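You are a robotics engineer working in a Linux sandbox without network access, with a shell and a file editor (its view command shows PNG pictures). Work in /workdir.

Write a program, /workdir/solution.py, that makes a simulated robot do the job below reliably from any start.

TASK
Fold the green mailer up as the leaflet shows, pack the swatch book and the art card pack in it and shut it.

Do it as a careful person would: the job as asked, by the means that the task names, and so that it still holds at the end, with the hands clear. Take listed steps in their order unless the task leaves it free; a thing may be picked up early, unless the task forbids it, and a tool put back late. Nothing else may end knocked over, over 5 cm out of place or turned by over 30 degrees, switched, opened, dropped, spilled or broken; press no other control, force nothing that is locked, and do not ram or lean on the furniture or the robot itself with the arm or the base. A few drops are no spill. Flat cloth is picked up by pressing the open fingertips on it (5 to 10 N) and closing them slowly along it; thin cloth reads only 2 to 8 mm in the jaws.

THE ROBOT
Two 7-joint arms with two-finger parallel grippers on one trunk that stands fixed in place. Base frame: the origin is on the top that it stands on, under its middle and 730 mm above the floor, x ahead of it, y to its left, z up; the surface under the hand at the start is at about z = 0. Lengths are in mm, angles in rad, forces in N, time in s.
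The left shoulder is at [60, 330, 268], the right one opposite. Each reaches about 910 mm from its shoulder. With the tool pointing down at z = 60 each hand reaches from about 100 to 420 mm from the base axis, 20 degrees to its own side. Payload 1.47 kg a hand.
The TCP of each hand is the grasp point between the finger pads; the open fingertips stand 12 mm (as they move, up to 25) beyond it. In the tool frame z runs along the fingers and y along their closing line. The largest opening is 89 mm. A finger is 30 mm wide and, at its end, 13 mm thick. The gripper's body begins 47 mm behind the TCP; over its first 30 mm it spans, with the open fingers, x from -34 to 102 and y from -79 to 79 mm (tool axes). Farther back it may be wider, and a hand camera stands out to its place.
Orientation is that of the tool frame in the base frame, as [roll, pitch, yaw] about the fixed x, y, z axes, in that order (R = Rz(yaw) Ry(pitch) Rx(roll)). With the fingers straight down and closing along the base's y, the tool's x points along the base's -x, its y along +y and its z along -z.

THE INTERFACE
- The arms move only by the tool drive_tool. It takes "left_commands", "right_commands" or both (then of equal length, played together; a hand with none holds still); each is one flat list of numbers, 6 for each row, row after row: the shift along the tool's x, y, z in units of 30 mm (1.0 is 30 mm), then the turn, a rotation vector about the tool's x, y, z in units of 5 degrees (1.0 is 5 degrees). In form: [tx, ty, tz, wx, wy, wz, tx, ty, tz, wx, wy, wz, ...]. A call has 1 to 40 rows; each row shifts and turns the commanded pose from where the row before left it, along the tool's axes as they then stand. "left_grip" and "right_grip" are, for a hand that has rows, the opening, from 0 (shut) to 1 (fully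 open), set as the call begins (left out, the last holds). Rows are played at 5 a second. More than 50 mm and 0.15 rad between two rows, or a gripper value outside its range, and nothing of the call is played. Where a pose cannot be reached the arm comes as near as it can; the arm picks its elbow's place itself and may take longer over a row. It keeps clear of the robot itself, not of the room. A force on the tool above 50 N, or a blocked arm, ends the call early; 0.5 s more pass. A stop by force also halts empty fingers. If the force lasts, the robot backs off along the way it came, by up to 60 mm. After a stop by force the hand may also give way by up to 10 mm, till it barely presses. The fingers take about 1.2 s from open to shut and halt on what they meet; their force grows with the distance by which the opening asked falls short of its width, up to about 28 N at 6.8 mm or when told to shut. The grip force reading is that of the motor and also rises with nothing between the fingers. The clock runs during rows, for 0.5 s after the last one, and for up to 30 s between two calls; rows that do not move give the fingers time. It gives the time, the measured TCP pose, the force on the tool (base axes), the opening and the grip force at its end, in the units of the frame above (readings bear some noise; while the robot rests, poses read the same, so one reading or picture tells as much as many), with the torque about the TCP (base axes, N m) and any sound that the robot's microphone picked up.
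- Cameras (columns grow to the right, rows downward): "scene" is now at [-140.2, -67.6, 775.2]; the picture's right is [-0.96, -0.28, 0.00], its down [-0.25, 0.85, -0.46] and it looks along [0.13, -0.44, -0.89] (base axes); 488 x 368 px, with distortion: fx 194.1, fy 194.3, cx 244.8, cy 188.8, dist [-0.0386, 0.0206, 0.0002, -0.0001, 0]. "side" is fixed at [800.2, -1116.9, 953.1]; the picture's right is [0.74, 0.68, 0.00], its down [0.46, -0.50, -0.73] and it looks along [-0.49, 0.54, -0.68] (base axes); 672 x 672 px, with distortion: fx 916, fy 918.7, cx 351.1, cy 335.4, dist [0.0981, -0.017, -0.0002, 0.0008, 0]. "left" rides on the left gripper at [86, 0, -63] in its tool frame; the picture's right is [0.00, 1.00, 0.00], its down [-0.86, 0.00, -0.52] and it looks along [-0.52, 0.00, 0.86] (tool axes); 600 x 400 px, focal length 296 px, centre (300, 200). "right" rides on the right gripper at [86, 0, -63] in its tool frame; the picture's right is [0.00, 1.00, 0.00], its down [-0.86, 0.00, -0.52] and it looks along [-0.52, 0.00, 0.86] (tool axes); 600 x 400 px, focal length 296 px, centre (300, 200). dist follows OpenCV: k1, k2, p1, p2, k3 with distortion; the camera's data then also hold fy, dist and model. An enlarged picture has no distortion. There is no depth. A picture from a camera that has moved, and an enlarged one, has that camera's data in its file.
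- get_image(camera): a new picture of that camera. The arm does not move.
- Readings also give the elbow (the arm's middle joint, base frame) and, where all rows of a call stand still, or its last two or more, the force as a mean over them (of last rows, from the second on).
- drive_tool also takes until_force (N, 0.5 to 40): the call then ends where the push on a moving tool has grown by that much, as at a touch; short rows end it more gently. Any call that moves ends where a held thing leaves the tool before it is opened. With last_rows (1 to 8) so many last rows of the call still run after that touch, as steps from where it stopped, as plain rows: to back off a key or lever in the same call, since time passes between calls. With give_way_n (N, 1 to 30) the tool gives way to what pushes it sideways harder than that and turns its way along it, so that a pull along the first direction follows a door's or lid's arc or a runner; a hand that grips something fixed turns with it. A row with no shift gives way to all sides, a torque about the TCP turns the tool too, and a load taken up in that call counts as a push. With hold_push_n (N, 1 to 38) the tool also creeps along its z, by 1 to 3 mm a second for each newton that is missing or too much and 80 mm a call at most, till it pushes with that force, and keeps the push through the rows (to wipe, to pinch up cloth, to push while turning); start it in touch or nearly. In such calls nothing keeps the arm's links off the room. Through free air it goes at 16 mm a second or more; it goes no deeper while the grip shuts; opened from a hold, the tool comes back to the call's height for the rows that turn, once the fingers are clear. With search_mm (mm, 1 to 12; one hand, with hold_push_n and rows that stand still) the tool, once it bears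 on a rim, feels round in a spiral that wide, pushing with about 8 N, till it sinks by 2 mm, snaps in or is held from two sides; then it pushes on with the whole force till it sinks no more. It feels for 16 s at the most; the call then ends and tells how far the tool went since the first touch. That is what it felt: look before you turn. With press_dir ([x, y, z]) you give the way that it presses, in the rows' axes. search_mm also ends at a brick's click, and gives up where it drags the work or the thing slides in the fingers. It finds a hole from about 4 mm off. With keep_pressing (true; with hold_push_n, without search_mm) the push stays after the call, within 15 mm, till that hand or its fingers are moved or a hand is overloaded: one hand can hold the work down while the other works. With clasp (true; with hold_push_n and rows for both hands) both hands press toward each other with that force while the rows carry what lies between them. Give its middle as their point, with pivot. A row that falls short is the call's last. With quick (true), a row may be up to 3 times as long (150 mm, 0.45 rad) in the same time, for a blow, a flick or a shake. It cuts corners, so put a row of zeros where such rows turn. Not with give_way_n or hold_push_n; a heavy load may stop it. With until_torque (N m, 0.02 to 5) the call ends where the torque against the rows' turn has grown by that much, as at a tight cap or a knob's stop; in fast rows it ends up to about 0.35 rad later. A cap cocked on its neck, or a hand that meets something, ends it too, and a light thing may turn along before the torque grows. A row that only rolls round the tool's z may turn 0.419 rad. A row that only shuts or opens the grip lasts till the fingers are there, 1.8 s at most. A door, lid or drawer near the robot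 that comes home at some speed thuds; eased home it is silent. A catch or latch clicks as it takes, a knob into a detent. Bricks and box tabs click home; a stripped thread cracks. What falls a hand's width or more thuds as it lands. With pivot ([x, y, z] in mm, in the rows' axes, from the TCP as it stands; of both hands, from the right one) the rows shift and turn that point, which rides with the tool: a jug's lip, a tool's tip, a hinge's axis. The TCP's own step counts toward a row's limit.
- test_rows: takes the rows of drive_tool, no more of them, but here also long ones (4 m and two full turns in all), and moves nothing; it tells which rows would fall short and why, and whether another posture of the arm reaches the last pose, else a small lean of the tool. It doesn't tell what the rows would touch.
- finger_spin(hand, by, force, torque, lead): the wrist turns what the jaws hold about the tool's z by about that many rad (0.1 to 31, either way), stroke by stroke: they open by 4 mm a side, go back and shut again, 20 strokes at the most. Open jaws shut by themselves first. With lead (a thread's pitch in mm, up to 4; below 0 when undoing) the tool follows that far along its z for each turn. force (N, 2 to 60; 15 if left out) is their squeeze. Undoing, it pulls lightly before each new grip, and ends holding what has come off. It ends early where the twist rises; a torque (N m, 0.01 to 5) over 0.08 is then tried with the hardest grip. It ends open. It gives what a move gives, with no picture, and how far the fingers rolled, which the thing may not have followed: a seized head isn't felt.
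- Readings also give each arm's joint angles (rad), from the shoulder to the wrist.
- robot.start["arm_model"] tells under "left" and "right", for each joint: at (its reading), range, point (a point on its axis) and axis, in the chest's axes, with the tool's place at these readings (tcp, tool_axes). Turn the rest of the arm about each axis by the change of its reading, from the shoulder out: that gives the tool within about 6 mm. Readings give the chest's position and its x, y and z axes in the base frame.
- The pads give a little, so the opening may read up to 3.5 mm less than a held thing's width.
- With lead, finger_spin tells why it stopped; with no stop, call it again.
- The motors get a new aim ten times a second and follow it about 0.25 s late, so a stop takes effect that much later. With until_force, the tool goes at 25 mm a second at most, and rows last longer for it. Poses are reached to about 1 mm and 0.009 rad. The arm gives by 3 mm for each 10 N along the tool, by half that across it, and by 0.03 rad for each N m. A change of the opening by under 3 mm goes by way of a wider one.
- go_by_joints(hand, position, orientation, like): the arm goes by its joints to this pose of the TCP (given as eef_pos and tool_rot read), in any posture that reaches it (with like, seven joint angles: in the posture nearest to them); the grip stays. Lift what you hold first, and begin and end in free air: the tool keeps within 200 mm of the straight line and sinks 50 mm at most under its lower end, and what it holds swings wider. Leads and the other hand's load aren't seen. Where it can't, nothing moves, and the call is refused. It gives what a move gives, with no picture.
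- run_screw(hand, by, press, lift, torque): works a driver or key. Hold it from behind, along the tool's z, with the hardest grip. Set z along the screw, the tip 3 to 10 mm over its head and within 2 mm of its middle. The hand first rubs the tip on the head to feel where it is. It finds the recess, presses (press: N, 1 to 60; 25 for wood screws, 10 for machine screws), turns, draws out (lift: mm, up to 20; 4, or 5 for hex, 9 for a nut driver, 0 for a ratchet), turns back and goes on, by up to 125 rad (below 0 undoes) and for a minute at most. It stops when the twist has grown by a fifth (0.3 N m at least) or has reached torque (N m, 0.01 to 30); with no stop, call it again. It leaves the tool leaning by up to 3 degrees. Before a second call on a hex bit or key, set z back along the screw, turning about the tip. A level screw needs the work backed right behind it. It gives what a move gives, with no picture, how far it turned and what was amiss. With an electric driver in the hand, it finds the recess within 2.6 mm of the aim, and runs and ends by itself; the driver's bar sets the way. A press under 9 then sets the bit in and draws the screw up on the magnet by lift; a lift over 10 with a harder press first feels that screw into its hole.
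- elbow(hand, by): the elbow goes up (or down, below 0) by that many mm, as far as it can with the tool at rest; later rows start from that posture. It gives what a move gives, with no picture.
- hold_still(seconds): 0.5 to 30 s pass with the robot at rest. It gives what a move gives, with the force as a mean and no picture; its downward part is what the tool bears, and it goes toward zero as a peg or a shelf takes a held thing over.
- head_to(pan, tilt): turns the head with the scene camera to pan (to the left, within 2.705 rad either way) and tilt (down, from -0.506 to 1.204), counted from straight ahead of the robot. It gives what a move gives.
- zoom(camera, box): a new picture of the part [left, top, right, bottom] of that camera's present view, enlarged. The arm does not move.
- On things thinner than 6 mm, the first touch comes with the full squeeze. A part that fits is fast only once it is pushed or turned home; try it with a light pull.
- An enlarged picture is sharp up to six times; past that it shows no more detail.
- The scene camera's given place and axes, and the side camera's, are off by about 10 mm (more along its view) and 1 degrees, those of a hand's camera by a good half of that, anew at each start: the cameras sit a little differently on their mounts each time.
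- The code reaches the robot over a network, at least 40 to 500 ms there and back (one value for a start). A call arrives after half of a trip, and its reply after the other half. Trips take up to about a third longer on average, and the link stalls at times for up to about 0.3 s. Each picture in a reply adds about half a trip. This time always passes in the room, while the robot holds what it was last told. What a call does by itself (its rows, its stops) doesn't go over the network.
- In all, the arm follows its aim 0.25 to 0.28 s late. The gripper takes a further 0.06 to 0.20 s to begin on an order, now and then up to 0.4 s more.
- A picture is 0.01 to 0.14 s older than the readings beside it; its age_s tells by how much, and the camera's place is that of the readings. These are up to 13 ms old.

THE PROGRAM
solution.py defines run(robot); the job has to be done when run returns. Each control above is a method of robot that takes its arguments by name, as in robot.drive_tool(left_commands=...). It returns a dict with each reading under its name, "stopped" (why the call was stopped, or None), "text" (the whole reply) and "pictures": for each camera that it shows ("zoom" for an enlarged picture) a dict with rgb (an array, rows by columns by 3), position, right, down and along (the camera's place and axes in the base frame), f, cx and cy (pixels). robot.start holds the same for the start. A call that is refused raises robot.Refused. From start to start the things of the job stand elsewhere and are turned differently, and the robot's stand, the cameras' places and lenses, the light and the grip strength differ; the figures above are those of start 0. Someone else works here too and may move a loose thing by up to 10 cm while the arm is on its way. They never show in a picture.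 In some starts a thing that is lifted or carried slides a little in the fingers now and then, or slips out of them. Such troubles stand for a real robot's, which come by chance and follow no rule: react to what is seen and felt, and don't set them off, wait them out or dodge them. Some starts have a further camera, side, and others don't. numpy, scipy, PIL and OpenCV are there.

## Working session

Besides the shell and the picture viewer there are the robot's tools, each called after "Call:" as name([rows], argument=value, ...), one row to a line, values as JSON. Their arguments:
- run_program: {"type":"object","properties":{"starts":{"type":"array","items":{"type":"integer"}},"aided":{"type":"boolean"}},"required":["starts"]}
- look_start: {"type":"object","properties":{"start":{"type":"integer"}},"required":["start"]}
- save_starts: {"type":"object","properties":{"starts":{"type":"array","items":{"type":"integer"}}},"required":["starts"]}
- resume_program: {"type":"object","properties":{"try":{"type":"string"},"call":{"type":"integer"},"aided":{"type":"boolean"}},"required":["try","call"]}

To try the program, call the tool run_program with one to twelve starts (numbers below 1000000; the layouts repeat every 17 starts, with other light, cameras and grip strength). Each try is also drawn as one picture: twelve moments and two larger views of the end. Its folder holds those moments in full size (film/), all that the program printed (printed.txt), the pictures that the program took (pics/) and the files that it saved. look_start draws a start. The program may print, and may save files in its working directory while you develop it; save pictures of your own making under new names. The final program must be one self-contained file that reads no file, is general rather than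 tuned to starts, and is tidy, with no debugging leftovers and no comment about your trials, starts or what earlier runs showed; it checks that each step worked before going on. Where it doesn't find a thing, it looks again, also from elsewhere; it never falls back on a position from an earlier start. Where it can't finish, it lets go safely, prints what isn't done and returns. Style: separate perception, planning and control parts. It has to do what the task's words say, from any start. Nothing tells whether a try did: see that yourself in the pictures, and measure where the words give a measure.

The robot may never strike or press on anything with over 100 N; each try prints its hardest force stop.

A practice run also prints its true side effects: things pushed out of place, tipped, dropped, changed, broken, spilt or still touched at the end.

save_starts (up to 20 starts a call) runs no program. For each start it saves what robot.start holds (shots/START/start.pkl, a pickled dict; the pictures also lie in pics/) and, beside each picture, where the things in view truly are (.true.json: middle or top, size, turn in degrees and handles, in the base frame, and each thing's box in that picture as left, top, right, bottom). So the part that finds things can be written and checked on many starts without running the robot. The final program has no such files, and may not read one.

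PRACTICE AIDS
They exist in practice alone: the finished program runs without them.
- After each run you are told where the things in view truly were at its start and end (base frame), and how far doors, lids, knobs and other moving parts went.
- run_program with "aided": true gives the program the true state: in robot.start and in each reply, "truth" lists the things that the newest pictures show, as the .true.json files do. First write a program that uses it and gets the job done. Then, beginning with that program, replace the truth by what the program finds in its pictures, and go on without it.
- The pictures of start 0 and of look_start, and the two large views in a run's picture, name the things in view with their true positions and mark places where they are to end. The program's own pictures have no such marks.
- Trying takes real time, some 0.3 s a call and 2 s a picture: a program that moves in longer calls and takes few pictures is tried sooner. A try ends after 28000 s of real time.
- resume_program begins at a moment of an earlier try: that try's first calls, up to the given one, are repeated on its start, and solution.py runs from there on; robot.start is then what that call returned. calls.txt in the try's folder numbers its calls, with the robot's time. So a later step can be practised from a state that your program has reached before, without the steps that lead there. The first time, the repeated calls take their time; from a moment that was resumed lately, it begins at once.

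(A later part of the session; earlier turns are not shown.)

View /tmp/m111.png

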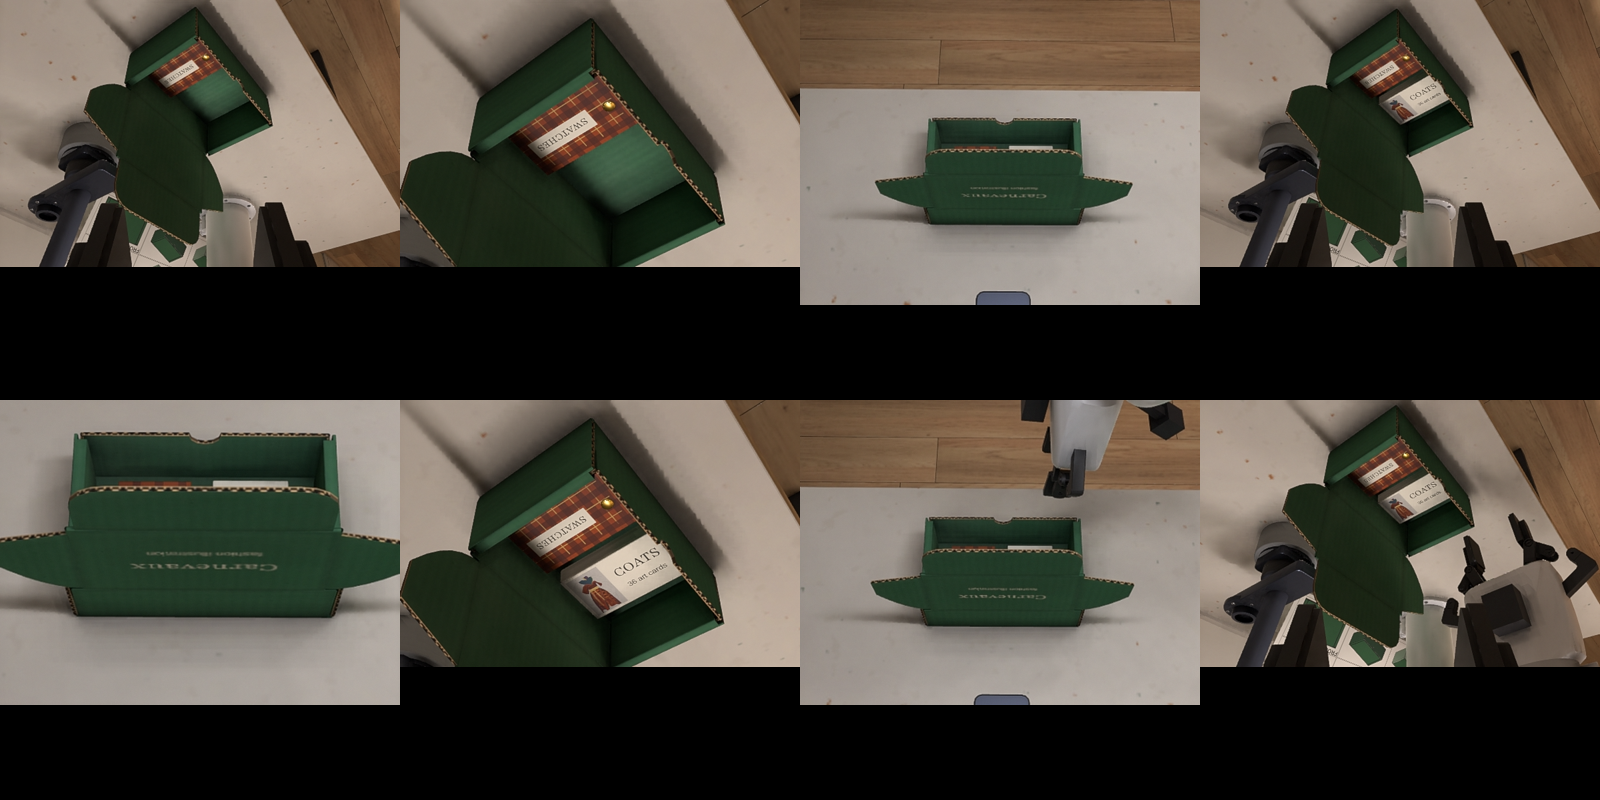

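Call:
run_program(starts=[113,114,115,116,118,117,119,120])

```text
start 113: the program ran to its end; ended at 903 s after 508 calls; force stops 0; side effects: none; picture: runs/091_start113/film.png
truly, at the start (base frame, mm): green mailer middle [183.0, -136.0, 2.0], turned 67.0 degrees; swatch book middle [235.0, -498.0, 9.0], turned -14.0 degrees; green mailer inside top [179.0, -134.0, 3.0], turned 67.0 degrees; art card pack middle [239.0, 204.0, 9.0], turned -97.0 degrees; pan tray leaflet middle [-206.0, -840.0, 393.0], turned -90.0 degrees; green mailer right front ear middle [302.0, -68.0, 2.0], turned to -0.0 degrees (shut 90.0, open 0.0); green mailer right wall top middle [242.0, 5.0, 2.0], turned to 0.0 degrees (shut 90.0, open 0.0); green mailer right outer wall middle [229.0, -26.0, 2.0], turned to -0.0 degrees (shut 90.0, open 0.0); green mailer front wall middle [260.0, -169.0, 2.0], turned to 0.0 degrees (shut 90.0, open 0.0); green mailer right inner wall middle [255.0, 35.0, 2.0], turned to 0.0 degrees (shut 90.0, open 0.0); green mailer right back ear middle [148.0, -4.0, 2.0], turned to 0.0 degrees (shut 90.0, open 0.0); green mailer left front ear middle [217.0, -269.0, 2.0], turned to -0.0 degrees (shut 90.0, open 0.0); easel leaflet middle [-206.0, -840.0, 83.0], turned -90.0 degrees; green mailer back wall middle [105.0, -103.0, 2.0], turned to -0.0 degrees (shut 90.0, open 0.0)
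truly, at the end (base frame, mm): green mailer middle [249.0, -76.0, 2.0], turned 90.0 degrees; swatch book middle [247.0, -39.0, 12.0], turned 0.0 degrees; green mailer inside top [245.0, -76.0, 3.0], turned 90.0 degrees; art card pack middle [247.0, -111.0, 12.0], turned 1.0 degrees; green mailer left wall top middle [249.0, -161.0, 63.0], turned to 89.1 degrees (shut 90.0, open 0.0); green mailer lid middle [249.0, -76.0, 60.0], turned to 91.3 degrees (shut 90.0, open 0.0); green mailer left front ear middle [282.0, -161.0, 33.0], turned to 89.4 degrees (shut 90.0, open 0.0); green mailer left lid wing middle [248.0, -153.0, 38.0], turned to 89.0 degrees (shut 90.0, open 0.0); green mailer left outer wall middle [249.0, -164.0, 32.0], turned to 89.5 degrees (shut 90.0, open 0.0); green mailer left inner wall middle [249.0, -157.0, 33.0], turned to 90.2 degrees (shut 90.0, open 0.0); green mailer front wall middle [306.0, -76.0, 32.0], turned to 84.4 degrees (shut 90.0, open 0.0); green mailer tuck flap middle [301.0, -76.0, 31.0], turned to 88.2 degrees (shut 90.0, open 0.0); green mailer left back ear middle [219.0, -161.0, 30.0], turned to 89.5 degrees (shut 90.0, open 0.0); green mailer right wall top middle [250.0, 9.0, 62.0], turned to 92.4 degrees (shut 90.0, open 0.0); green mailer right front ear middle [283.0, 9.0, 33.0], turned to 89.4 degrees (shut 90.0, open 0.0); green mailer back wall middle [196.0, -76.0, 32.0], turned to 91.3 degrees (shut 90.0, open 0.0)
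truly, parts that move: green mailer right front ear turns from 90 (shut) to 0 (open) degrees: -0 at the start, -2.6 to 172 on the way, 89.4 at the end; green mailer right wall top turns from 90 (shut) to 0 (open) degrees: 0 at the start, 0 to 98.8 on the way, 92.4 at the end; green mailer right outer wall turns from 90 (shut) to 0 (open) degrees: -0 at the start, -0 to 90.4 on the way, 89.6 at the end; green mailer front wall turns from 90 (shut) to 0 (open) degrees: 0 at the start, 0 to 136.5 on the way, 84.4 at the end; green mailer right inner wall turns from 90 (shut) to 0 (open) degrees: 0 at the start, 0 to 109 on the way, 87 at the end; green mailer right back ear turns from 90 (shut) to 0 (open) degrees: 0 at the start, -69.2 to 172 on the way, 89.5 at the end; green mailer left front ear turns from 90 (shut) to 0 (open) degrees: -0 at the start, -2.6 to 172 on the way, 89.4 at the end; green mailer back wall turns from 90 (shut) to 0 (open) degrees: -0 at the start, -0 to 161.2 on the way, 91.3 at the end
The mailer is folded, packed and shut.

start 114: the program ran to its end; ended at 959 s after 537 calls; force stops 0; side effects: none; picture: runs/091_start114/film.png
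truly, at the start (base frame, mm): green mailer middle [204.0, -270.0, 2.0], turned 84.0 degrees; swatch book middle [77.0, -608.0, 9.0], turned -6.0 degrees; green mailer inside top [200.0, -270.0, 3.0], turned 84.0 degrees; art card pack middle [120.0, 33.0, 9.0], turned -43.0 degrees; green mailer right front ear middle [297.0, -170.0, 2.0], turned to -0.0 degrees (shut 90.0, open 0.0); green mailer right inner wall middle [222.0, -85.0, 2.0], turned to 0.0 degrees (shut 90.0, open 0.0); green mailer right wall top middle [219.0, -118.0, 2.0], turned to 0.0 degrees (shut 90.0, open 0.0); green mailer right outer wall middle [216.0, -151.0, 2.0], turned to -0.0 degrees (shut 90.0, open 0.0); green mailer front wall middle [288.0, -278.0, 2.0], turned to 0.0 degrees (shut 90.0, open 0.0); green mailer left inner wall middle [186.0, -455.0, 2.0], turned to 0.0 degrees (shut 90.0, open 0.0); green mailer right back ear middle [132.0, -154.0, 2.0], turned to 0.0 degrees (shut 90.0, open 0.0); green mailer left wall top middle [189.0, -422.0, 2.0], turned to 0.0 degrees (shut 90.0, open 0.0); green mailer left front ear middle [276.0, -386.0, 2.0], turned to -0.0 degrees (shut 90.0, open 0.0); green mailer left back ear middle [111.0, -370.0, 2.0], turned to 0.0 degrees (shut 90.0, open 0.0); green mailer left outer wall middle [192.0, -388.0, 2.0], turned to -0.0 degrees (shut 90.0, open 0.0)
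truly, at the end (base frame, mm): green mailer middle [250.0, -76.0, 2.0], turned 90.0 degrees; swatch book middle [246.0, -39.0, 12.0], turned 0.0 degrees; green mailer inside top [246.0, -76.0, 3.0], turned 90.0 degrees; art card pack middle [246.0, -110.0, 12.0], turned -1.0 degrees; green mailer left wall top middle [250.0, -161.0, 62.0], turned to 92.2 degrees (shut 90.0, open 0.0); green mailer lid middle [250.0, -76.0, 60.0], turned to 91.3 degrees (shut 90.0, open 0.0); green mailer left front ear middle [283.0, -161.0, 33.0], turned to 89.4 degrees (shut 90.0, open 0.0); green mailer left lid wing middle [249.0, -153.0, 38.0], turned to 89.0 degrees (shut 90.0, open 0.0); green mailer left outer wall middle [250.0, -164.0, 32.0], turned to 89.5 degrees (shut 90.0, open 0.0); green mailer left inner wall middle [250.0, -157.0, 32.0], turned to 87.1 degrees (shut 90.0, open 0.0); green mailer front wall middle [307.0, -76.0, 32.0], turned to 84.4 degrees (shut 90.0, open 0.0); green mailer tuck flap middle [302.0, -76.0, 31.0], turned to 88.2 degrees (shut 90.0, open 0.0); green mailer left back ear middle [220.0, -161.0, 30.0], turned to 89.5 degrees (shut 90.0, open 0.0); green mailer right wall top middle [250.0, 9.0, 62.0], turned to 91.9 degrees (shut 90.0, open 0.0); green mailer right front ear middle [284.0, 9.0, 33.0], turned to 89.4 degrees (shut 90.0, open 0.0); green mailer back wall middle [197.0, -76.0, 32.0], turned to 91.3 degrees (shut 90.0, open 0.0)
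truly, parts that move: green mailer right front ear turns from 90 (shut) to 0 (open) degrees: -0 at the start, -4.9 to 169.5 on the way, 89.4 at the end; green mailer right inner wall turns from 90 (shut) to 0 (open) degrees: 0 at the start, 0 to 109.4 on the way, 87.4 at the end; green mailer right wall top turns from 90 (shut) to 0 (open) degrees: 0 at the start, -0.3 to 99.3 on the way, 91.9 at the end; green mailer right outer wall turns from 90 (shut) to 0 (open) degrees: -0 at the start, -0 to 90.4 on the way, 89.5 at the end; green mailer front wall turns from 90 (shut) to 0 (open) degrees: 0 at the start, 0 to 138 on the way, 84.4 at the end; green mailer left inner wall turns from 90 (shut) to 0 (open) degrees: 0 at the start, 0 to 109.3 on the way, 87.1 at the end; green mailer right back ear turns from 90 (shut) to 0 (open) degrees: 0 at the start, -61.5 to 172 on the way, 89.5 at the end; green mailer left wall top turns from 90 (shut) to 0 (open) degrees: 0 at the start, -0.6 to 98 on the way, 92.2 at the end
The mailer is folded, packed and shut.

start 115: the program ran to its end; ended at 923 s after 515 calls; force stops 0; side effects: none; picture: runs/091_start115/film.png
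truly, at the start (base frame, mm): green mailer middle [199.0, -258.0, 2.0], turned 102.0 degrees; swatch book middle [13.0, -612.0, 9.0], turned -118.0 degrees; green mailer inside top [195.0, -258.0, 3.0], turned 102.0 degrees; art card pack middle [287.0, -50.0, 9.0], turned -37.0 degrees; green mailer left front ear middle [302.0, -347.0, 2.0], turned to -0.0 degrees (shut 90.0, open 0.0); green mailer left inner wall middle [236.0, -440.0, 2.0], turned to 0.0 degrees (shut 90.0, open 0.0); green mailer left wall top middle [229.0, -407.0, 2.0], turned to 0.0 degrees (shut 90.0, open 0.0); green mailer right front ear middle [258.0, -134.0, 2.0], turned to -0.0 degrees (shut 90.0, open 0.0); green mailer left outer wall middle [222.0, -374.0, 2.0], turned to -0.0 degrees (shut 90.0, open 0.0); green mailer front wall middle [281.0, -241.0, 2.0], turned to 0.0 degrees (shut 90.0, open 0.0); green mailer right wall top middle [168.0, -108.0, 2.0], turned to 0.0 degrees (shut 90.0, open 0.0); green mailer right outer wall middle [175.0, -141.0, 2.0], turned to -0.0 degrees (shut 90.0, open 0.0); green mailer right inner wall middle [161.0, -75.0, 2.0], turned to 0.0 degrees (shut 90.0, open 0.0); green mailer left back ear middle [139.0, -381.0, 2.0], turned to 0.0 degrees (shut 90.0, open 0.0)
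truly, at the end (base frame, mm): green mailer middle [250.0, -77.0, 2.0], turned 91.0 degrees; swatch book middle [247.0, -40.0, 12.0], turned -178.0 degrees; green mailer inside top [246.0, -77.0, 3.0], turned 91.0 degrees; art card pack middle [249.0, -112.0, 12.0], turned 1.0 degrees; green mailer left wall top middle [251.0, -162.0, 62.0], turned to 92.5 degrees (shut 90.0, open 0.0); green mailer lid middle [250.0, -77.0, 60.0], turned to 91.3 degrees (shut 90.0, open 0.0); green mailer left front ear middle [283.0, -161.0, 32.0], turned to 89.4 degrees (shut 90.0, open 0.0); green mailer left lid wing middle [250.0, -153.0, 38.0], turned to 91.7 degrees (shut 90.0, open 0.0); green mailer left outer wall middle [251.0, -165.0, 32.0], turned to 89.6 degrees (shut 90.0, open 0.0); green mailer left inner wall middle [251.0, -158.0, 32.0], turned to 86.8 degrees (shut 90.0, open 0.0); green mailer front wall middle [305.0, -76.0, 32.0], turned to 86.7 degrees (shut 90.0, open 0.0); green mailer tuck flap middle [301.0, -76.0, 31.0], turned to 88.2 degrees (shut 90.0, open 0.0); green mailer left back ear middle [221.0, -162.0, 30.0], turned to 89.5 degrees (shut 90.0, open 0.0); green mailer right wall top middle [249.0, 9.0, 62.0], turned to 92.2 degrees (shut 90.0, open 0.0); green mailer right front ear middle [281.0, 9.0, 32.0], turned to 89.4 degrees (shut 90.0, open 0.0); green mailer back wall middle [196.0, -77.0, 32.0], turned to 91.3 degrees (shut 90.0, open 0.0)
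truly, parts that move: green mailer left front ear turns from 90 (shut) to 0 (open) degrees: -0 at the start, -4.3 to 172 on the way, 89.4 at the end; green mailer left inner wall turns from 90 (shut) to 0 (open) degrees: 0 at the start, 0 to 108.8 on the way, 86.8 at the end; green mailer left wall top turns from 90 (shut) to 0 (open) degrees: 0 at the start, -0.6 to 99.8 on the way, 92.5 at the end; green mailer right front ear turns from 90 (shut) to 0 (open) degrees: -0 at the start, -4.3 to 170.5 on the way, 89.4 at the end; green mailer left outer wall turns from 90 (shut) to 0 (open) degrees: -0 at the start, -0.1 to 90.4 on the way, 89.6 at the end; green mailer front wall turns from 90 (shut) to 0 (open) degrees: 0 at the start, 0 to 138.5 on the way, 86.7 at the end; green mailer right wall top turns from 90 (shut) to 0 (open) degrees: 0 at the start, 0 to 98.8 on the way, 92.2 at the end; green mailer right outer wall turns from 90 (shut) to 0 (open) degrees: -0 at the start, -0 to 90.4 on the way, 89.6 at the end
The mailer is folded, packed and shut.

start 116: the program ran to its end; ended at 972 s after 576 calls; force stops 0; side effects: none; picture: runs/091_start116/film.png
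truly, at the start (base frame, mm): green mailer middle [238.0, -333.0, 2.0], turned 89.0 degrees; swatch book middle [101.0, -591.0, 9.0], turned -56.0 degrees; green mailer inside top [234.0, -333.0, 3.0], turned 89.0 degrees; art card pack middle [282.0, 37.0, 9.0], turned -168.0 degrees; pan tray leaflet middle [-156.0, -990.0, 393.0], turned -90.0 degrees; green mailer right inner wall middle [242.0, -147.0, 2.0], turned to 0.0 degrees (shut 90.0, open 0.0); green mailer right front ear middle [324.0, -227.0, 2.0], turned to -0.0 degrees (shut 90.0, open 0.0); green mailer right wall top middle [242.0, -180.0, 2.0], turned to 0.0 degrees (shut 90.0, open 0.0); green mailer left inner wall middle [234.0, -519.0, 2.0], turned to 0.0 degrees (shut 90.0, open 0.0); green mailer right outer wall middle [241.0, -214.0, 2.0], turned to -0.0 degrees (shut 90.0, open 0.0); green mailer left wall top middle [235.0, -486.0, 2.0], turned to 0.0 degrees (shut 90.0, open 0.0); green mailer left lid wing middle [68.0, -429.0, 2.0], turned to 0.0 degrees (shut 90.0, open 0.0); green mailer left back ear middle [153.0, -440.0, 2.0], turned to 0.0 degrees (shut 90.0, open 0.0); green mailer left outer wall middle [236.0, -452.0, 2.0], turned to -0.0 degrees (shut 90.0, open 0.0); easel leaflet middle [-156.0, -990.0, 83.0], turned -90.0 degrees; green mailer right back ear middle [158.0, -223.0, 2.0], turned to 0.0 degrees (shut 90.0, open 0.0)
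truly, at the end (base frame, mm): green mailer middle [248.0, -75.0, 2.0], turned 90.0 degrees; swatch book middle [242.0, -39.0, 12.0], turned 1.0 degrees; green mailer inside top [244.0, -75.0, 3.0], turned 90.0 degrees; art card pack middle [246.0, -109.0, 12.0], turned -179.0 degrees; green mailer left wall top middle [249.0, -161.0, 62.0], turned to 92.8 degrees (shut 90.0, open 0.0); green mailer lid middle [248.0, -75.0, 60.0], turned to 91.3 degrees (shut 90.0, open 0.0); green mailer left front ear middle [282.0, -160.0, 33.0], turned to 89.4 degrees (shut 90.0, open 0.0); green mailer left lid wing middle [248.0, -153.0, 38.0], turned to 89.0 degrees (shut 90.0, open 0.0); green mailer left outer wall middle [249.0, -164.0, 32.0], turned to 89.6 degrees (shut 90.0, open 0.0); green mailer left inner wall middle [249.0, -157.0, 32.0], turned to 86.5 degrees (shut 90.0, open 0.0); green mailer front wall middle [305.0, -75.0, 32.0], turned to 84.5 degrees (shut 90.0, open 0.0); green mailer tuck flap middle [300.0, -75.0, 31.0], turned to 88.2 degrees (shut 90.0, open 0.0); green mailer left back ear middle [219.0, -161.0, 30.0], turned to 89.5 degrees (shut 90.0, open 0.0); green mailer right wall top middle [248.0, 10.0, 62.0], turned to 92.5 degrees (shut 90.0, open 0.0); green mailer right front ear middle [281.0, 10.0, 33.0], turned to 89.4 degrees (shut 90.0, open 0.0); green mailer back wall middle [195.0, -76.0, 32.0], turned to 91.3 degrees (shut 90.0, open 0.0)
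truly, parts that move: green mailer right inner wall turns from 90 (shut) to 0 (open) degrees: 0 at the start, 0 to 108.8 on the way, 86.8 at the end; green mailer right front ear turns from 90 (shut) to 0 (open) degrees: -0 at the start, -4.6 to 169.7 on the way, 89.4 at the end; green mailer right wall top turns from 90 (shut) to 0 (open) degrees: 0 at the start, -0.1 to 99 on the way, 92.5 at the end; green mailer left inner wall turns from 90 (shut) to 0 (open) degrees: 0 at the start, 0 to 107.6 on the way, 86.5 at the end; green mailer right outer wall turns from 90 (shut) to 0 (open) degrees: -0 at the start, -0 to 90.4 on the way, 89.6 at the end; green mailer left wall top turns from 90 (shut) to 0 (open) degrees: 0 at the start, -0.6 to 98.5 on the way, 92.8 at the end; green mailer left lid wing turns from 90 (shut) to 0 (open) degrees: 0 at the start, 0 to 166.4 on the way, 89 at the end; green mailer left back ear turns from 90 (shut) to 0 (open) degrees: 0 at the start, -50.7 to 172 on the way, 89.5 at the end
Trying to pack the art card pack: the art card pack has been moved.
The mailer is folded, packed and shut.

start 118: the program ran to its end; ended at 1052 s after 528 calls; force stops 0; side effects: none; picture: runs/091_start118/film.png
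truly, at the start (base frame, mm): green mailer middle [227.0, -238.0, 2.0], turned 111.0 degrees; swatch book middle [32.0, -529.0, 9.0], turned 84.0 degrees; green mailer inside top [223.0, -239.0, 3.0], turned 111.0 degrees; art card pack middle [230.0, 24.0, 9.0], turned -138.0 degrees; green mailer right front ear middle [267.0, -107.0, 2.0], turned to -0.0 degrees (shut 90.0, open 0.0); green mailer front wall middle [306.0, -208.0, 2.0], turned to 0.0 degrees (shut 90.0, open 0.0); green mailer right outer wall middle [185.0, -126.0, 2.0], turned to -0.0 degrees (shut 90.0, open 0.0); green mailer right wall top middle [173.0, -95.0, 2.0], turned to 0.0 degrees (shut 90.0, open 0.0); green mailer right inner wall middle [162.0, -63.0, 2.0], turned to 0.0 degrees (shut 90.0, open 0.0)
truly, at the end (base frame, mm): green mailer middle [247.0, -74.0, 2.0], turned 90.0 degrees; swatch book middle [245.0, -37.0, 12.0], turned -180.0 degrees; green mailer inside top [243.0, -74.0, 3.0], turned 90.0 degrees; art card pack middle [244.0, -109.0, 12.0], turned -180.0 degrees; green mailer left wall top middle [247.0, -159.0, 62.0], turned to 92.6 degrees (shut 90.0, open 0.0); green mailer left front ear middle [280.0, -159.0, 33.0], turned to 89.4 degrees (shut 90.0, open 0.0); green mailer lid middle [246.0, -74.0, 60.0], turned to 91.3 degrees (shut 90.0, open 0.0); green mailer left lid wing middle [246.0, -152.0, 38.0], turned to 89.0 degrees (shut 90.0, open 0.0); green mailer left outer wall middle [247.0, -163.0, 32.0], turned to 89.6 degrees (shut 90.0, open 0.0); green mailer left inner wall middle [247.0, -156.0, 32.0], turned to 86.8 degrees (shut 90.0, open 0.0); green mailer front wall middle [304.0, -74.0, 32.0], turned to 84.6 degrees (shut 90.0, open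 0.0); green mailer tuck flap middle [298.0, -74.0, 31.0], turned to 88.2 degrees (shut 90.0, open 0.0); green mailer left back ear middle [217.0, -159.0, 30.0], turned to 89.5 degrees (shut 90.0, open 0.0); green mailer right wall top middle [247.0, 11.0, 62.0], turned to 92.8 degrees (shut 90.0, open 0.0); green mailer right front ear middle [280.0, 11.0, 33.0], turned to 89.4 degrees (shut 90.0, open 0.0); green mailer back wall middle [193.0, -74.0, 32.0], turned to 91.3 degrees (shut 90.0, open 0.0)
truly, parts that move: green mailer right front ear turns from 90 (shut) to 0 (open) degrees: -0 at the start, -4 to 170.2 on the way, 89.4 at the end; green mailer front wall turns from 90 (shut) to 0 (open) degrees: 0 at the start, 0 to 138.2 on the way, 84.6 at the end; green mailer right outer wall turns from 90 (shut) to 0 (open) degrees: -0 at the start, -0 to 90.4 on the way, 89.6 at the end; green mailer right wall top turns from 90 (shut) to 0 (open) degrees: 0 at the start, -0.2 to 99.9 on the way, 92.8 at the end; green mailer right inner wall turns from 90 (shut) to 0 (open) degrees: 0 at the start, 0 to 108.6 on the way, 86.5 at the end; green mailer left back ear turns from 90 (shut) to 0 (open) degrees: 0 at the start, -72.2 to 172 on the way, 89.5 at the end; green mailer left wall top turns from 90 (shut) to 0 (open) degrees: 0 at the start, -0.6 to 99.6 on the way, 92.6 at the end; green mailer left outer wall turns from 90 (shut) to 0 (open) degrees: -0 at the start, -0 to 90.4 on the way, 89.6 at the end
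The mailer is folded, packed and shut.

start 117: the program ran to its end; ended at 1092 s after 644 calls; force stops 0; side effects: none; picture: runs/091_start117/film.png
truly, at the start (base frame, mm): green mailer middle [228.0, 437.0, 2.0], turned 77.0 degrees; swatch book middle [38.0, 677.0, 9.0], turned -161.0 degrees; green mailer inside top [224.0, 438.0, 3.0], turned 77.0 degrees; art card pack middle [88.0, 101.0, 9.0], turned 91.0 degrees; green mailer right lid wing middle [88.0, 572.0, 2.0], turned to 0.0 degrees (shut 90.0, open 0.0); green mailer right back ear middle [172.0, 562.0, 2.0], turned to 0.0 degrees (shut 90.0, open 0.0); green mailer right inner wall middle [271.0, 618.0, 2.0], turned to 0.0 degrees (shut 90.0, open 0.0); green mailer right wall top middle [263.0, 586.0, 2.0], turned to 0.0 degrees (shut 90.0, open 0.0); green mailer tuck flap middle [-12.0, 494.0, 2.0], turned to -0.0 degrees (shut 90.0, open 0.0); green mailer lid middle [65.0, 475.0, 2.0], turned to -0.0 degrees (shut 90.0, open 0.0); green mailer right outer wall middle [256.0, 553.0, 2.0], turned to -0.0 degrees (shut 90.0, open 0.0); green mailer left front ear middle [284.0, 312.0, 2.0], turned to -0.0 degrees (shut 90.0, open 0.0); green mailer back wall middle [146.0, 456.0, 2.0], turned to -0.0 degrees (shut 90.0, open 0.0); green mailer left inner wall middle [185.0, 256.0, 2.0], turned to 0.0 degrees (shut 90.0, open 0.0); green mailer left wall top middle [193.0, 288.0, 2.0], turned to 0.0 degrees (shut 90.0, open 0.0)
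truly, at the end (base frame, mm): green mailer middle [250.0, 75.0, 2.0], turned 90.0 degrees; swatch book middle [245.0, 110.0, 12.0], turned -180.0 degrees; green mailer inside top [246.0, 75.0, 3.0], turned 90.0 degrees; art card pack middle [247.0, 39.0, 12.0], turned 1.0 degrees; green mailer right wall top middle [250.0, 161.0, 62.0], turned to 92.7 degrees (shut 90.0, open 0.0); green mailer lid middle [250.0, 75.0, 60.0], turned to 91.3 degrees (shut 90.0, open 0.0); green mailer right front ear middle [283.0, 161.0, 33.0], turned to 89.4 degrees (shut 90.0, open 0.0); green mailer right lid wing middle [249.0, 153.0, 38.0], turned to 89.0 degrees (shut 90.0, open 0.0); green mailer right outer wall middle [250.0, 164.0, 32.0], turned to 89.6 degrees (shut 90.0, open 0.0); green mailer right inner wall middle [250.0, 157.0, 32.0], turned to 86.6 degrees (shut 90.0, open 0.0); green mailer front wall middle [307.0, 76.0, 32.0], turned to 84.7 degrees (shut 90.0, open 0.0); green mailer tuck flap middle [302.0, 76.0, 31.0], turned to 88.2 degrees (shut 90.0, open 0.0); green mailer right back ear middle [220.0, 160.0, 30.0], turned to 89.5 degrees (shut 90.0, open 0.0); green mailer left wall top middle [251.0, -10.0, 62.0], turned to 92.5 degrees (shut 90.0, open 0.0); green mailer left front ear middle [284.0, -10.0, 33.0], turned to 89.4 degrees (shut 90.0, open 0.0); green mailer back wall middle [197.0, 75.0, 32.0], turned to 91.3 degrees (shut 90.0, open 0.0)
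truly, parts that move: green mailer right lid wing turns from 90 (shut) to 0 (open) degrees: 0 at the start, 0 to 165.8 on the way, 89 at the end; green mailer right back ear turns from 90 (shut) to 0 (open) degrees: 0 at the start, -60.4 to 172 on the way, 89.5 at the end; green mailer right inner wall turns from 90 (shut) to 0 (open) degrees: 0 at the start, 0 to 108.5 on the way, 86.6 at the end; green mailer right wall top turns from 90 (shut) to 0 (open) degrees: 0 at the start, -0.5 to 99.6 on the way, 92.7 at the end; green mailer tuck flap turns from 90 (shut) to 0 (open) degrees: -0 at the start, -0 to 127.3 on the way, 88.2 at the end; green mailer lid turns from 90 (shut) to 0 (open) degrees: -0 at the start, -7.2 to 91.3 on the way, 91.3 at the end; green mailer right outer wall turns from 90 (shut) to 0 (open) degrees: -0 at the start, -0 to 90.4 on the way, 89.6 at the end; green mailer left front ear turns from 90 (shut) to 0 (open) degrees: -0 at the start, -4.5 to 168.2 on the way, 89.4 at the end
Trying to pack the swatch book: stopped in row 18 (left hand): the held thing left the tool.
Trying to pack the swatch book: stopped in row 21 (left hand): the held thing left the tool.
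The mailer is folded, packed and shut.

start 119: the program ran to its end; ended at 1115 s after 594 calls; force stops 0; side effects: none; picture: runs/091_start119/film.png
truly, at the start (base frame, mm): green mailer middle [239.0, -383.0, 2.0], turned 114.0 degrees; swatch book middle [101.0, -643.0, 9.0], turned -60.0 degrees; green mailer inside top [235.0, -384.0, 3.0], turned 114.0 degrees; art card pack middle [17.0, -121.0, 9.0], turned 112.0 degrees; green mailer left lid wing middle [125.0, -541.0, 2.0], turned to 0.0 degrees (shut 90.0, open 0.0); green mailer tuck flap middle [13.0, -482.0, 2.0], turned to -0.0 degrees (shut 90.0, open 0.0); green mailer left back ear middle [207.0, -516.0, 2.0], turned to 0.0 degrees (shut 90.0, open 0.0); green mailer lid middle [86.0, -450.0, 2.0], turned to -0.0 degrees (shut 90.0, open 0.0); green mailer left inner wall middle [314.0, -553.0, 2.0], turned to 0.0 degrees (shut 90.0, open 0.0); green mailer left wall top middle [301.0, -523.0, 2.0], turned to 0.0 degrees (shut 90.0, open 0.0); green mailer left outer wall middle [287.0, -492.0, 2.0], turned to -0.0 degrees (shut 90.0, open 0.0); green mailer back wall middle [161.0, -417.0, 2.0], turned to -0.0 degrees (shut 90.0, open 0.0); green mailer right front ear middle [271.0, -250.0, 2.0], turned to -0.0 degrees (shut 90.0, open 0.0); mailer leaflet middle [-201.0, -443.0, 133.0], turned 88.0 degrees; green mailer right lid wing middle [45.0, -360.0, 2.0], turned to 0.0 degrees (shut 90.0, open 0.0)
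truly, at the end (base frame, mm): green mailer middle [246.0, -75.0, 2.0], turned 90.0 degrees; swatch book middle [246.0, -37.0, 12.0], turned 0.0 degrees; green mailer inside top [242.0, -75.0, 3.0], turned 90.0 degrees; art card pack middle [245.0, -109.0, 12.0], turned 180.0 degrees; green mailer left wall top middle [246.0, -160.0, 62.0], turned to 92.4 degrees (shut 90.0, open 0.0); green mailer left front ear middle [279.0, -160.0, 33.0], turned to 89.4 degrees (shut 90.0, open 0.0); green mailer lid middle [246.0, -75.0, 60.0], turned to 91.3 degrees (shut 90.0, open 0.0); green mailer left lid wing middle [245.0, -152.0, 38.0], turned to 89.0 degrees (shut 90.0, open 0.0); green mailer left outer wall middle [246.0, -163.0, 32.0], turned to 89.5 degrees (shut 90.0, open 0.0); green mailer left inner wall middle [246.0, -156.0, 32.0], turned to 86.9 degrees (shut 90.0, open 0.0); green mailer front wall middle [303.0, -75.0, 32.0], turned to 84.4 degrees (shut 90.0, open 0.0); green mailer tuck flap middle [297.0, -75.0, 31.0], turned to 88.2 degrees (shut 90.0, open 0.0); green mailer left back ear middle [216.0, -160.0, 30.0], turned to 89.5 degrees (shut 90.0, open 0.0); green mailer right wall top middle [246.0, 11.0, 62.0], turned to 92.2 degrees (shut 90.0, open 0.0); green mailer right front ear middle [279.0, 11.0, 33.0], turned to 89.4 degrees (shut 90.0, open 0.0); green mailer back wall middle [193.0, -75.0, 32.0], turned to 91.3 degrees (shut 90.0, open 0.0)
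truly, parts that move: green mailer left lid wing turns from 90 (shut) to 0 (open) degrees: 0 at the start, 0 to 170.1 on the way, 89 at the end; green mailer tuck flap turns from 90 (shut) to 0 (open) degrees: -0 at the start, -0 to 127.3 on the way, 88.2 at the end; green mailer left back ear turns from 90 (shut) to 0 (open) degrees: 0 at the start, -66 to 172 on the way, 89.5 at the end; green mailer lid turns from 90 (shut) to 0 (open) degrees: -0 at the start, -8.2 to 91.3 on the way, 91.3 at the end; green mailer left inner wall turns from 90 (shut) to 0 (open) degrees: 0 at the start, 0 to 109.3 on the way, 86.9 at the end; green mailer left wall top turns from 90 (shut) to 0 (open) degrees: 0 at the start, -0.6 to 99.8 on the way, 92.4 at the end; green mailer left outer wall turns from 90 (shut) to 0 (open) degrees: -0 at the start, -0 to 90.4 on the way, 89.5 at the end; green mailer back wall turns from 90 (shut) to 0 (open) degrees: -0 at the start, -0 to 160.5 on the way, 91.3 at the end
The mailer is folded, packed and shut.

start 120: the program ran to its end; ended at 1088 s after 560 calls; force stops 0; side effects: none; picture: runs/091_start120/film.png
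truly, at the start (base frame, mm): green mailer middle [318.0, -295.0, 2.0], turned 88.0 degrees; swatch book middle [184.0, -553.0, 9.0], turned 159.0 degrees; green mailer inside top [314.0, -295.0, 3.0], turned 88.0 degrees; art card pack middle [190.0, 22.0, 9.0], turned 139.0 degrees; green mailer right inner wall middle [324.0, -109.0, 2.0], turned to 0.0 degrees (shut 90.0, open 0.0); green mailer right front ear middle [404.0, -189.0, 2.0], turned to -0.0 degrees (shut 90.0, open 0.0); green mailer right wall top middle [323.0, -143.0, 2.0], turned to 0.0 degrees (shut 90.0, open 0.0); green mailer right outer wall middle [322.0, -176.0, 2.0], turned to -0.0 degrees (shut 90.0, open 0.0); green mailer right back ear middle [238.0, -184.0, 2.0], turned to 0.0 degrees (shut 90.0, open 0.0); green mailer front wall middle [402.0, -298.0, 2.0], turned to -0.0 degrees (shut 90.0, open 0.0); green mailer right lid wing middle [153.0, -191.0, 2.0], turned to 0.0 degrees (shut 90.0, open 0.0); green mailer back wall middle [233.0, -293.0, 2.0], turned to -0.0 degrees (shut 90.0, open 0.0); mailer leaflet middle [-138.0, -410.0, 133.0], turned 88.0 degrees
truly, at the end (base frame, mm): green mailer middle [249.0, -74.0, 2.0], turned 90.0 degrees; swatch book middle [243.0, -40.0, 12.0], turned 180.0 degrees; green mailer inside top [245.0, -74.0, 3.0], turned 90.0 degrees; art card pack middle [243.0, -110.0, 12.0], turned -180.0 degrees; green mailer left wall top middle [249.0, -159.0, 62.0], turned to 91.8 degrees (shut 90.0, open 0.0); green mailer lid middle [249.0, -74.0, 60.0], turned to 91.3 degrees (shut 90.0, open 0.0); green mailer left front ear middle [282.0, -159.0, 32.0], turned to 89.4 degrees (shut 90.0, open 0.0); green mailer left lid wing middle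 [248.0, -152.0, 38.0], turned to 89.0 degrees (shut 90.0, open 0.0); green mailer left outer wall middle [249.0, -163.0, 32.0], turned to 89.5 degrees (shut 90.0, open 0.0); green mailer left inner wall middle [249.0, -156.0, 32.0], turned to 87.5 degrees (shut 90.0, open 0.0); green mailer front wall middle [305.0, -74.0, 32.0], turned to 85.9 degrees (shut 90.0, open 0.0); green mailer tuck flap middle [300.0, -74.0, 31.0], turned to 88.2 degrees (shut 90.0, open 0.0); green mailer left back ear middle [220.0, -160.0, 30.0], turned to 89.5 degrees (shut 90.0, open 0.0); green mailer right wall top middle [248.0, 11.0, 63.0], turned to 89.7 degrees (shut 90.0, open 0.0); green mailer right front ear middle [281.0, 11.0, 32.0], turned to 89.4 degrees (shut 90.0, open 0.0); green mailer back wall middle [195.0, -75.0, 32.0], turned to 91.3 degrees (shut 90.0, open 0.0)
truly, parts that move: green mailer right inner wall turns from 90 (shut) to 0 (open) degrees: 0 at the start, 0 to 109.7 on the way, 89.6 at the end; green mailer right front ear turns from 90 (shut) to 0 (open) degrees: -0 at the start, -3.5 to 170.3 on the way, 89.4 at the end; green mailer right wall top turns from 90 (shut) to 0 (open) degrees: 0 at the start, -0.1 to 92 on the way, 89.7 at the end; green mailer right outer wall turns from 90 (shut) to 0 (open) degrees: -0 at the start, -0 to 90.4 on the way, 89.5 at the end; green mailer right back ear turns from 90 (shut) to 0 (open) degrees: 0 at the start, -72.9 to 172 on the way, 89.5 at the end; green mailer front wall turns from 90 (shut) to 0 (open) degrees: -0 at the start, -0 to 136.9 on the way, 85.9 at the end; green mailer right lid wing turns from 90 (shut) to 0 (open) degrees: 0 at the start, -21.9 to 164.7 on the way, 89 at the end; green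 mailer back wall turns from 90 (shut) to 0 (open) degrees: -0 at the start, -0 to 161.9 on the way, 91.3 at the end
The mailer is folded, packed and shut.
```

```bash
cd /workdir; ls src; wc -l src/*
```

```text
00_geometry.py
10_models.py
20_views.py
22_mailer_sight.py
24_item_sight.py
30_postures.py
32_ways.py
34_layout.py
40_body.py
42_sight.py
44_hands.py
50_steps.py
60_job.py
   122 src/00_geometry.py
   216 src/10_models.py
   100 src/20_views.py
   245 src/22_mailer_sight.py
   145 src/24_item_sight.py
   242 src/30_postures.py
   336 src/32_ways.py
   213 src/34_layout.py
   165 src/40_body.py
   159 src/42_sight.py
   171 src/44_hands.py
   400 src/50_steps.py
    36 src/60_job.py
  2550 total
```

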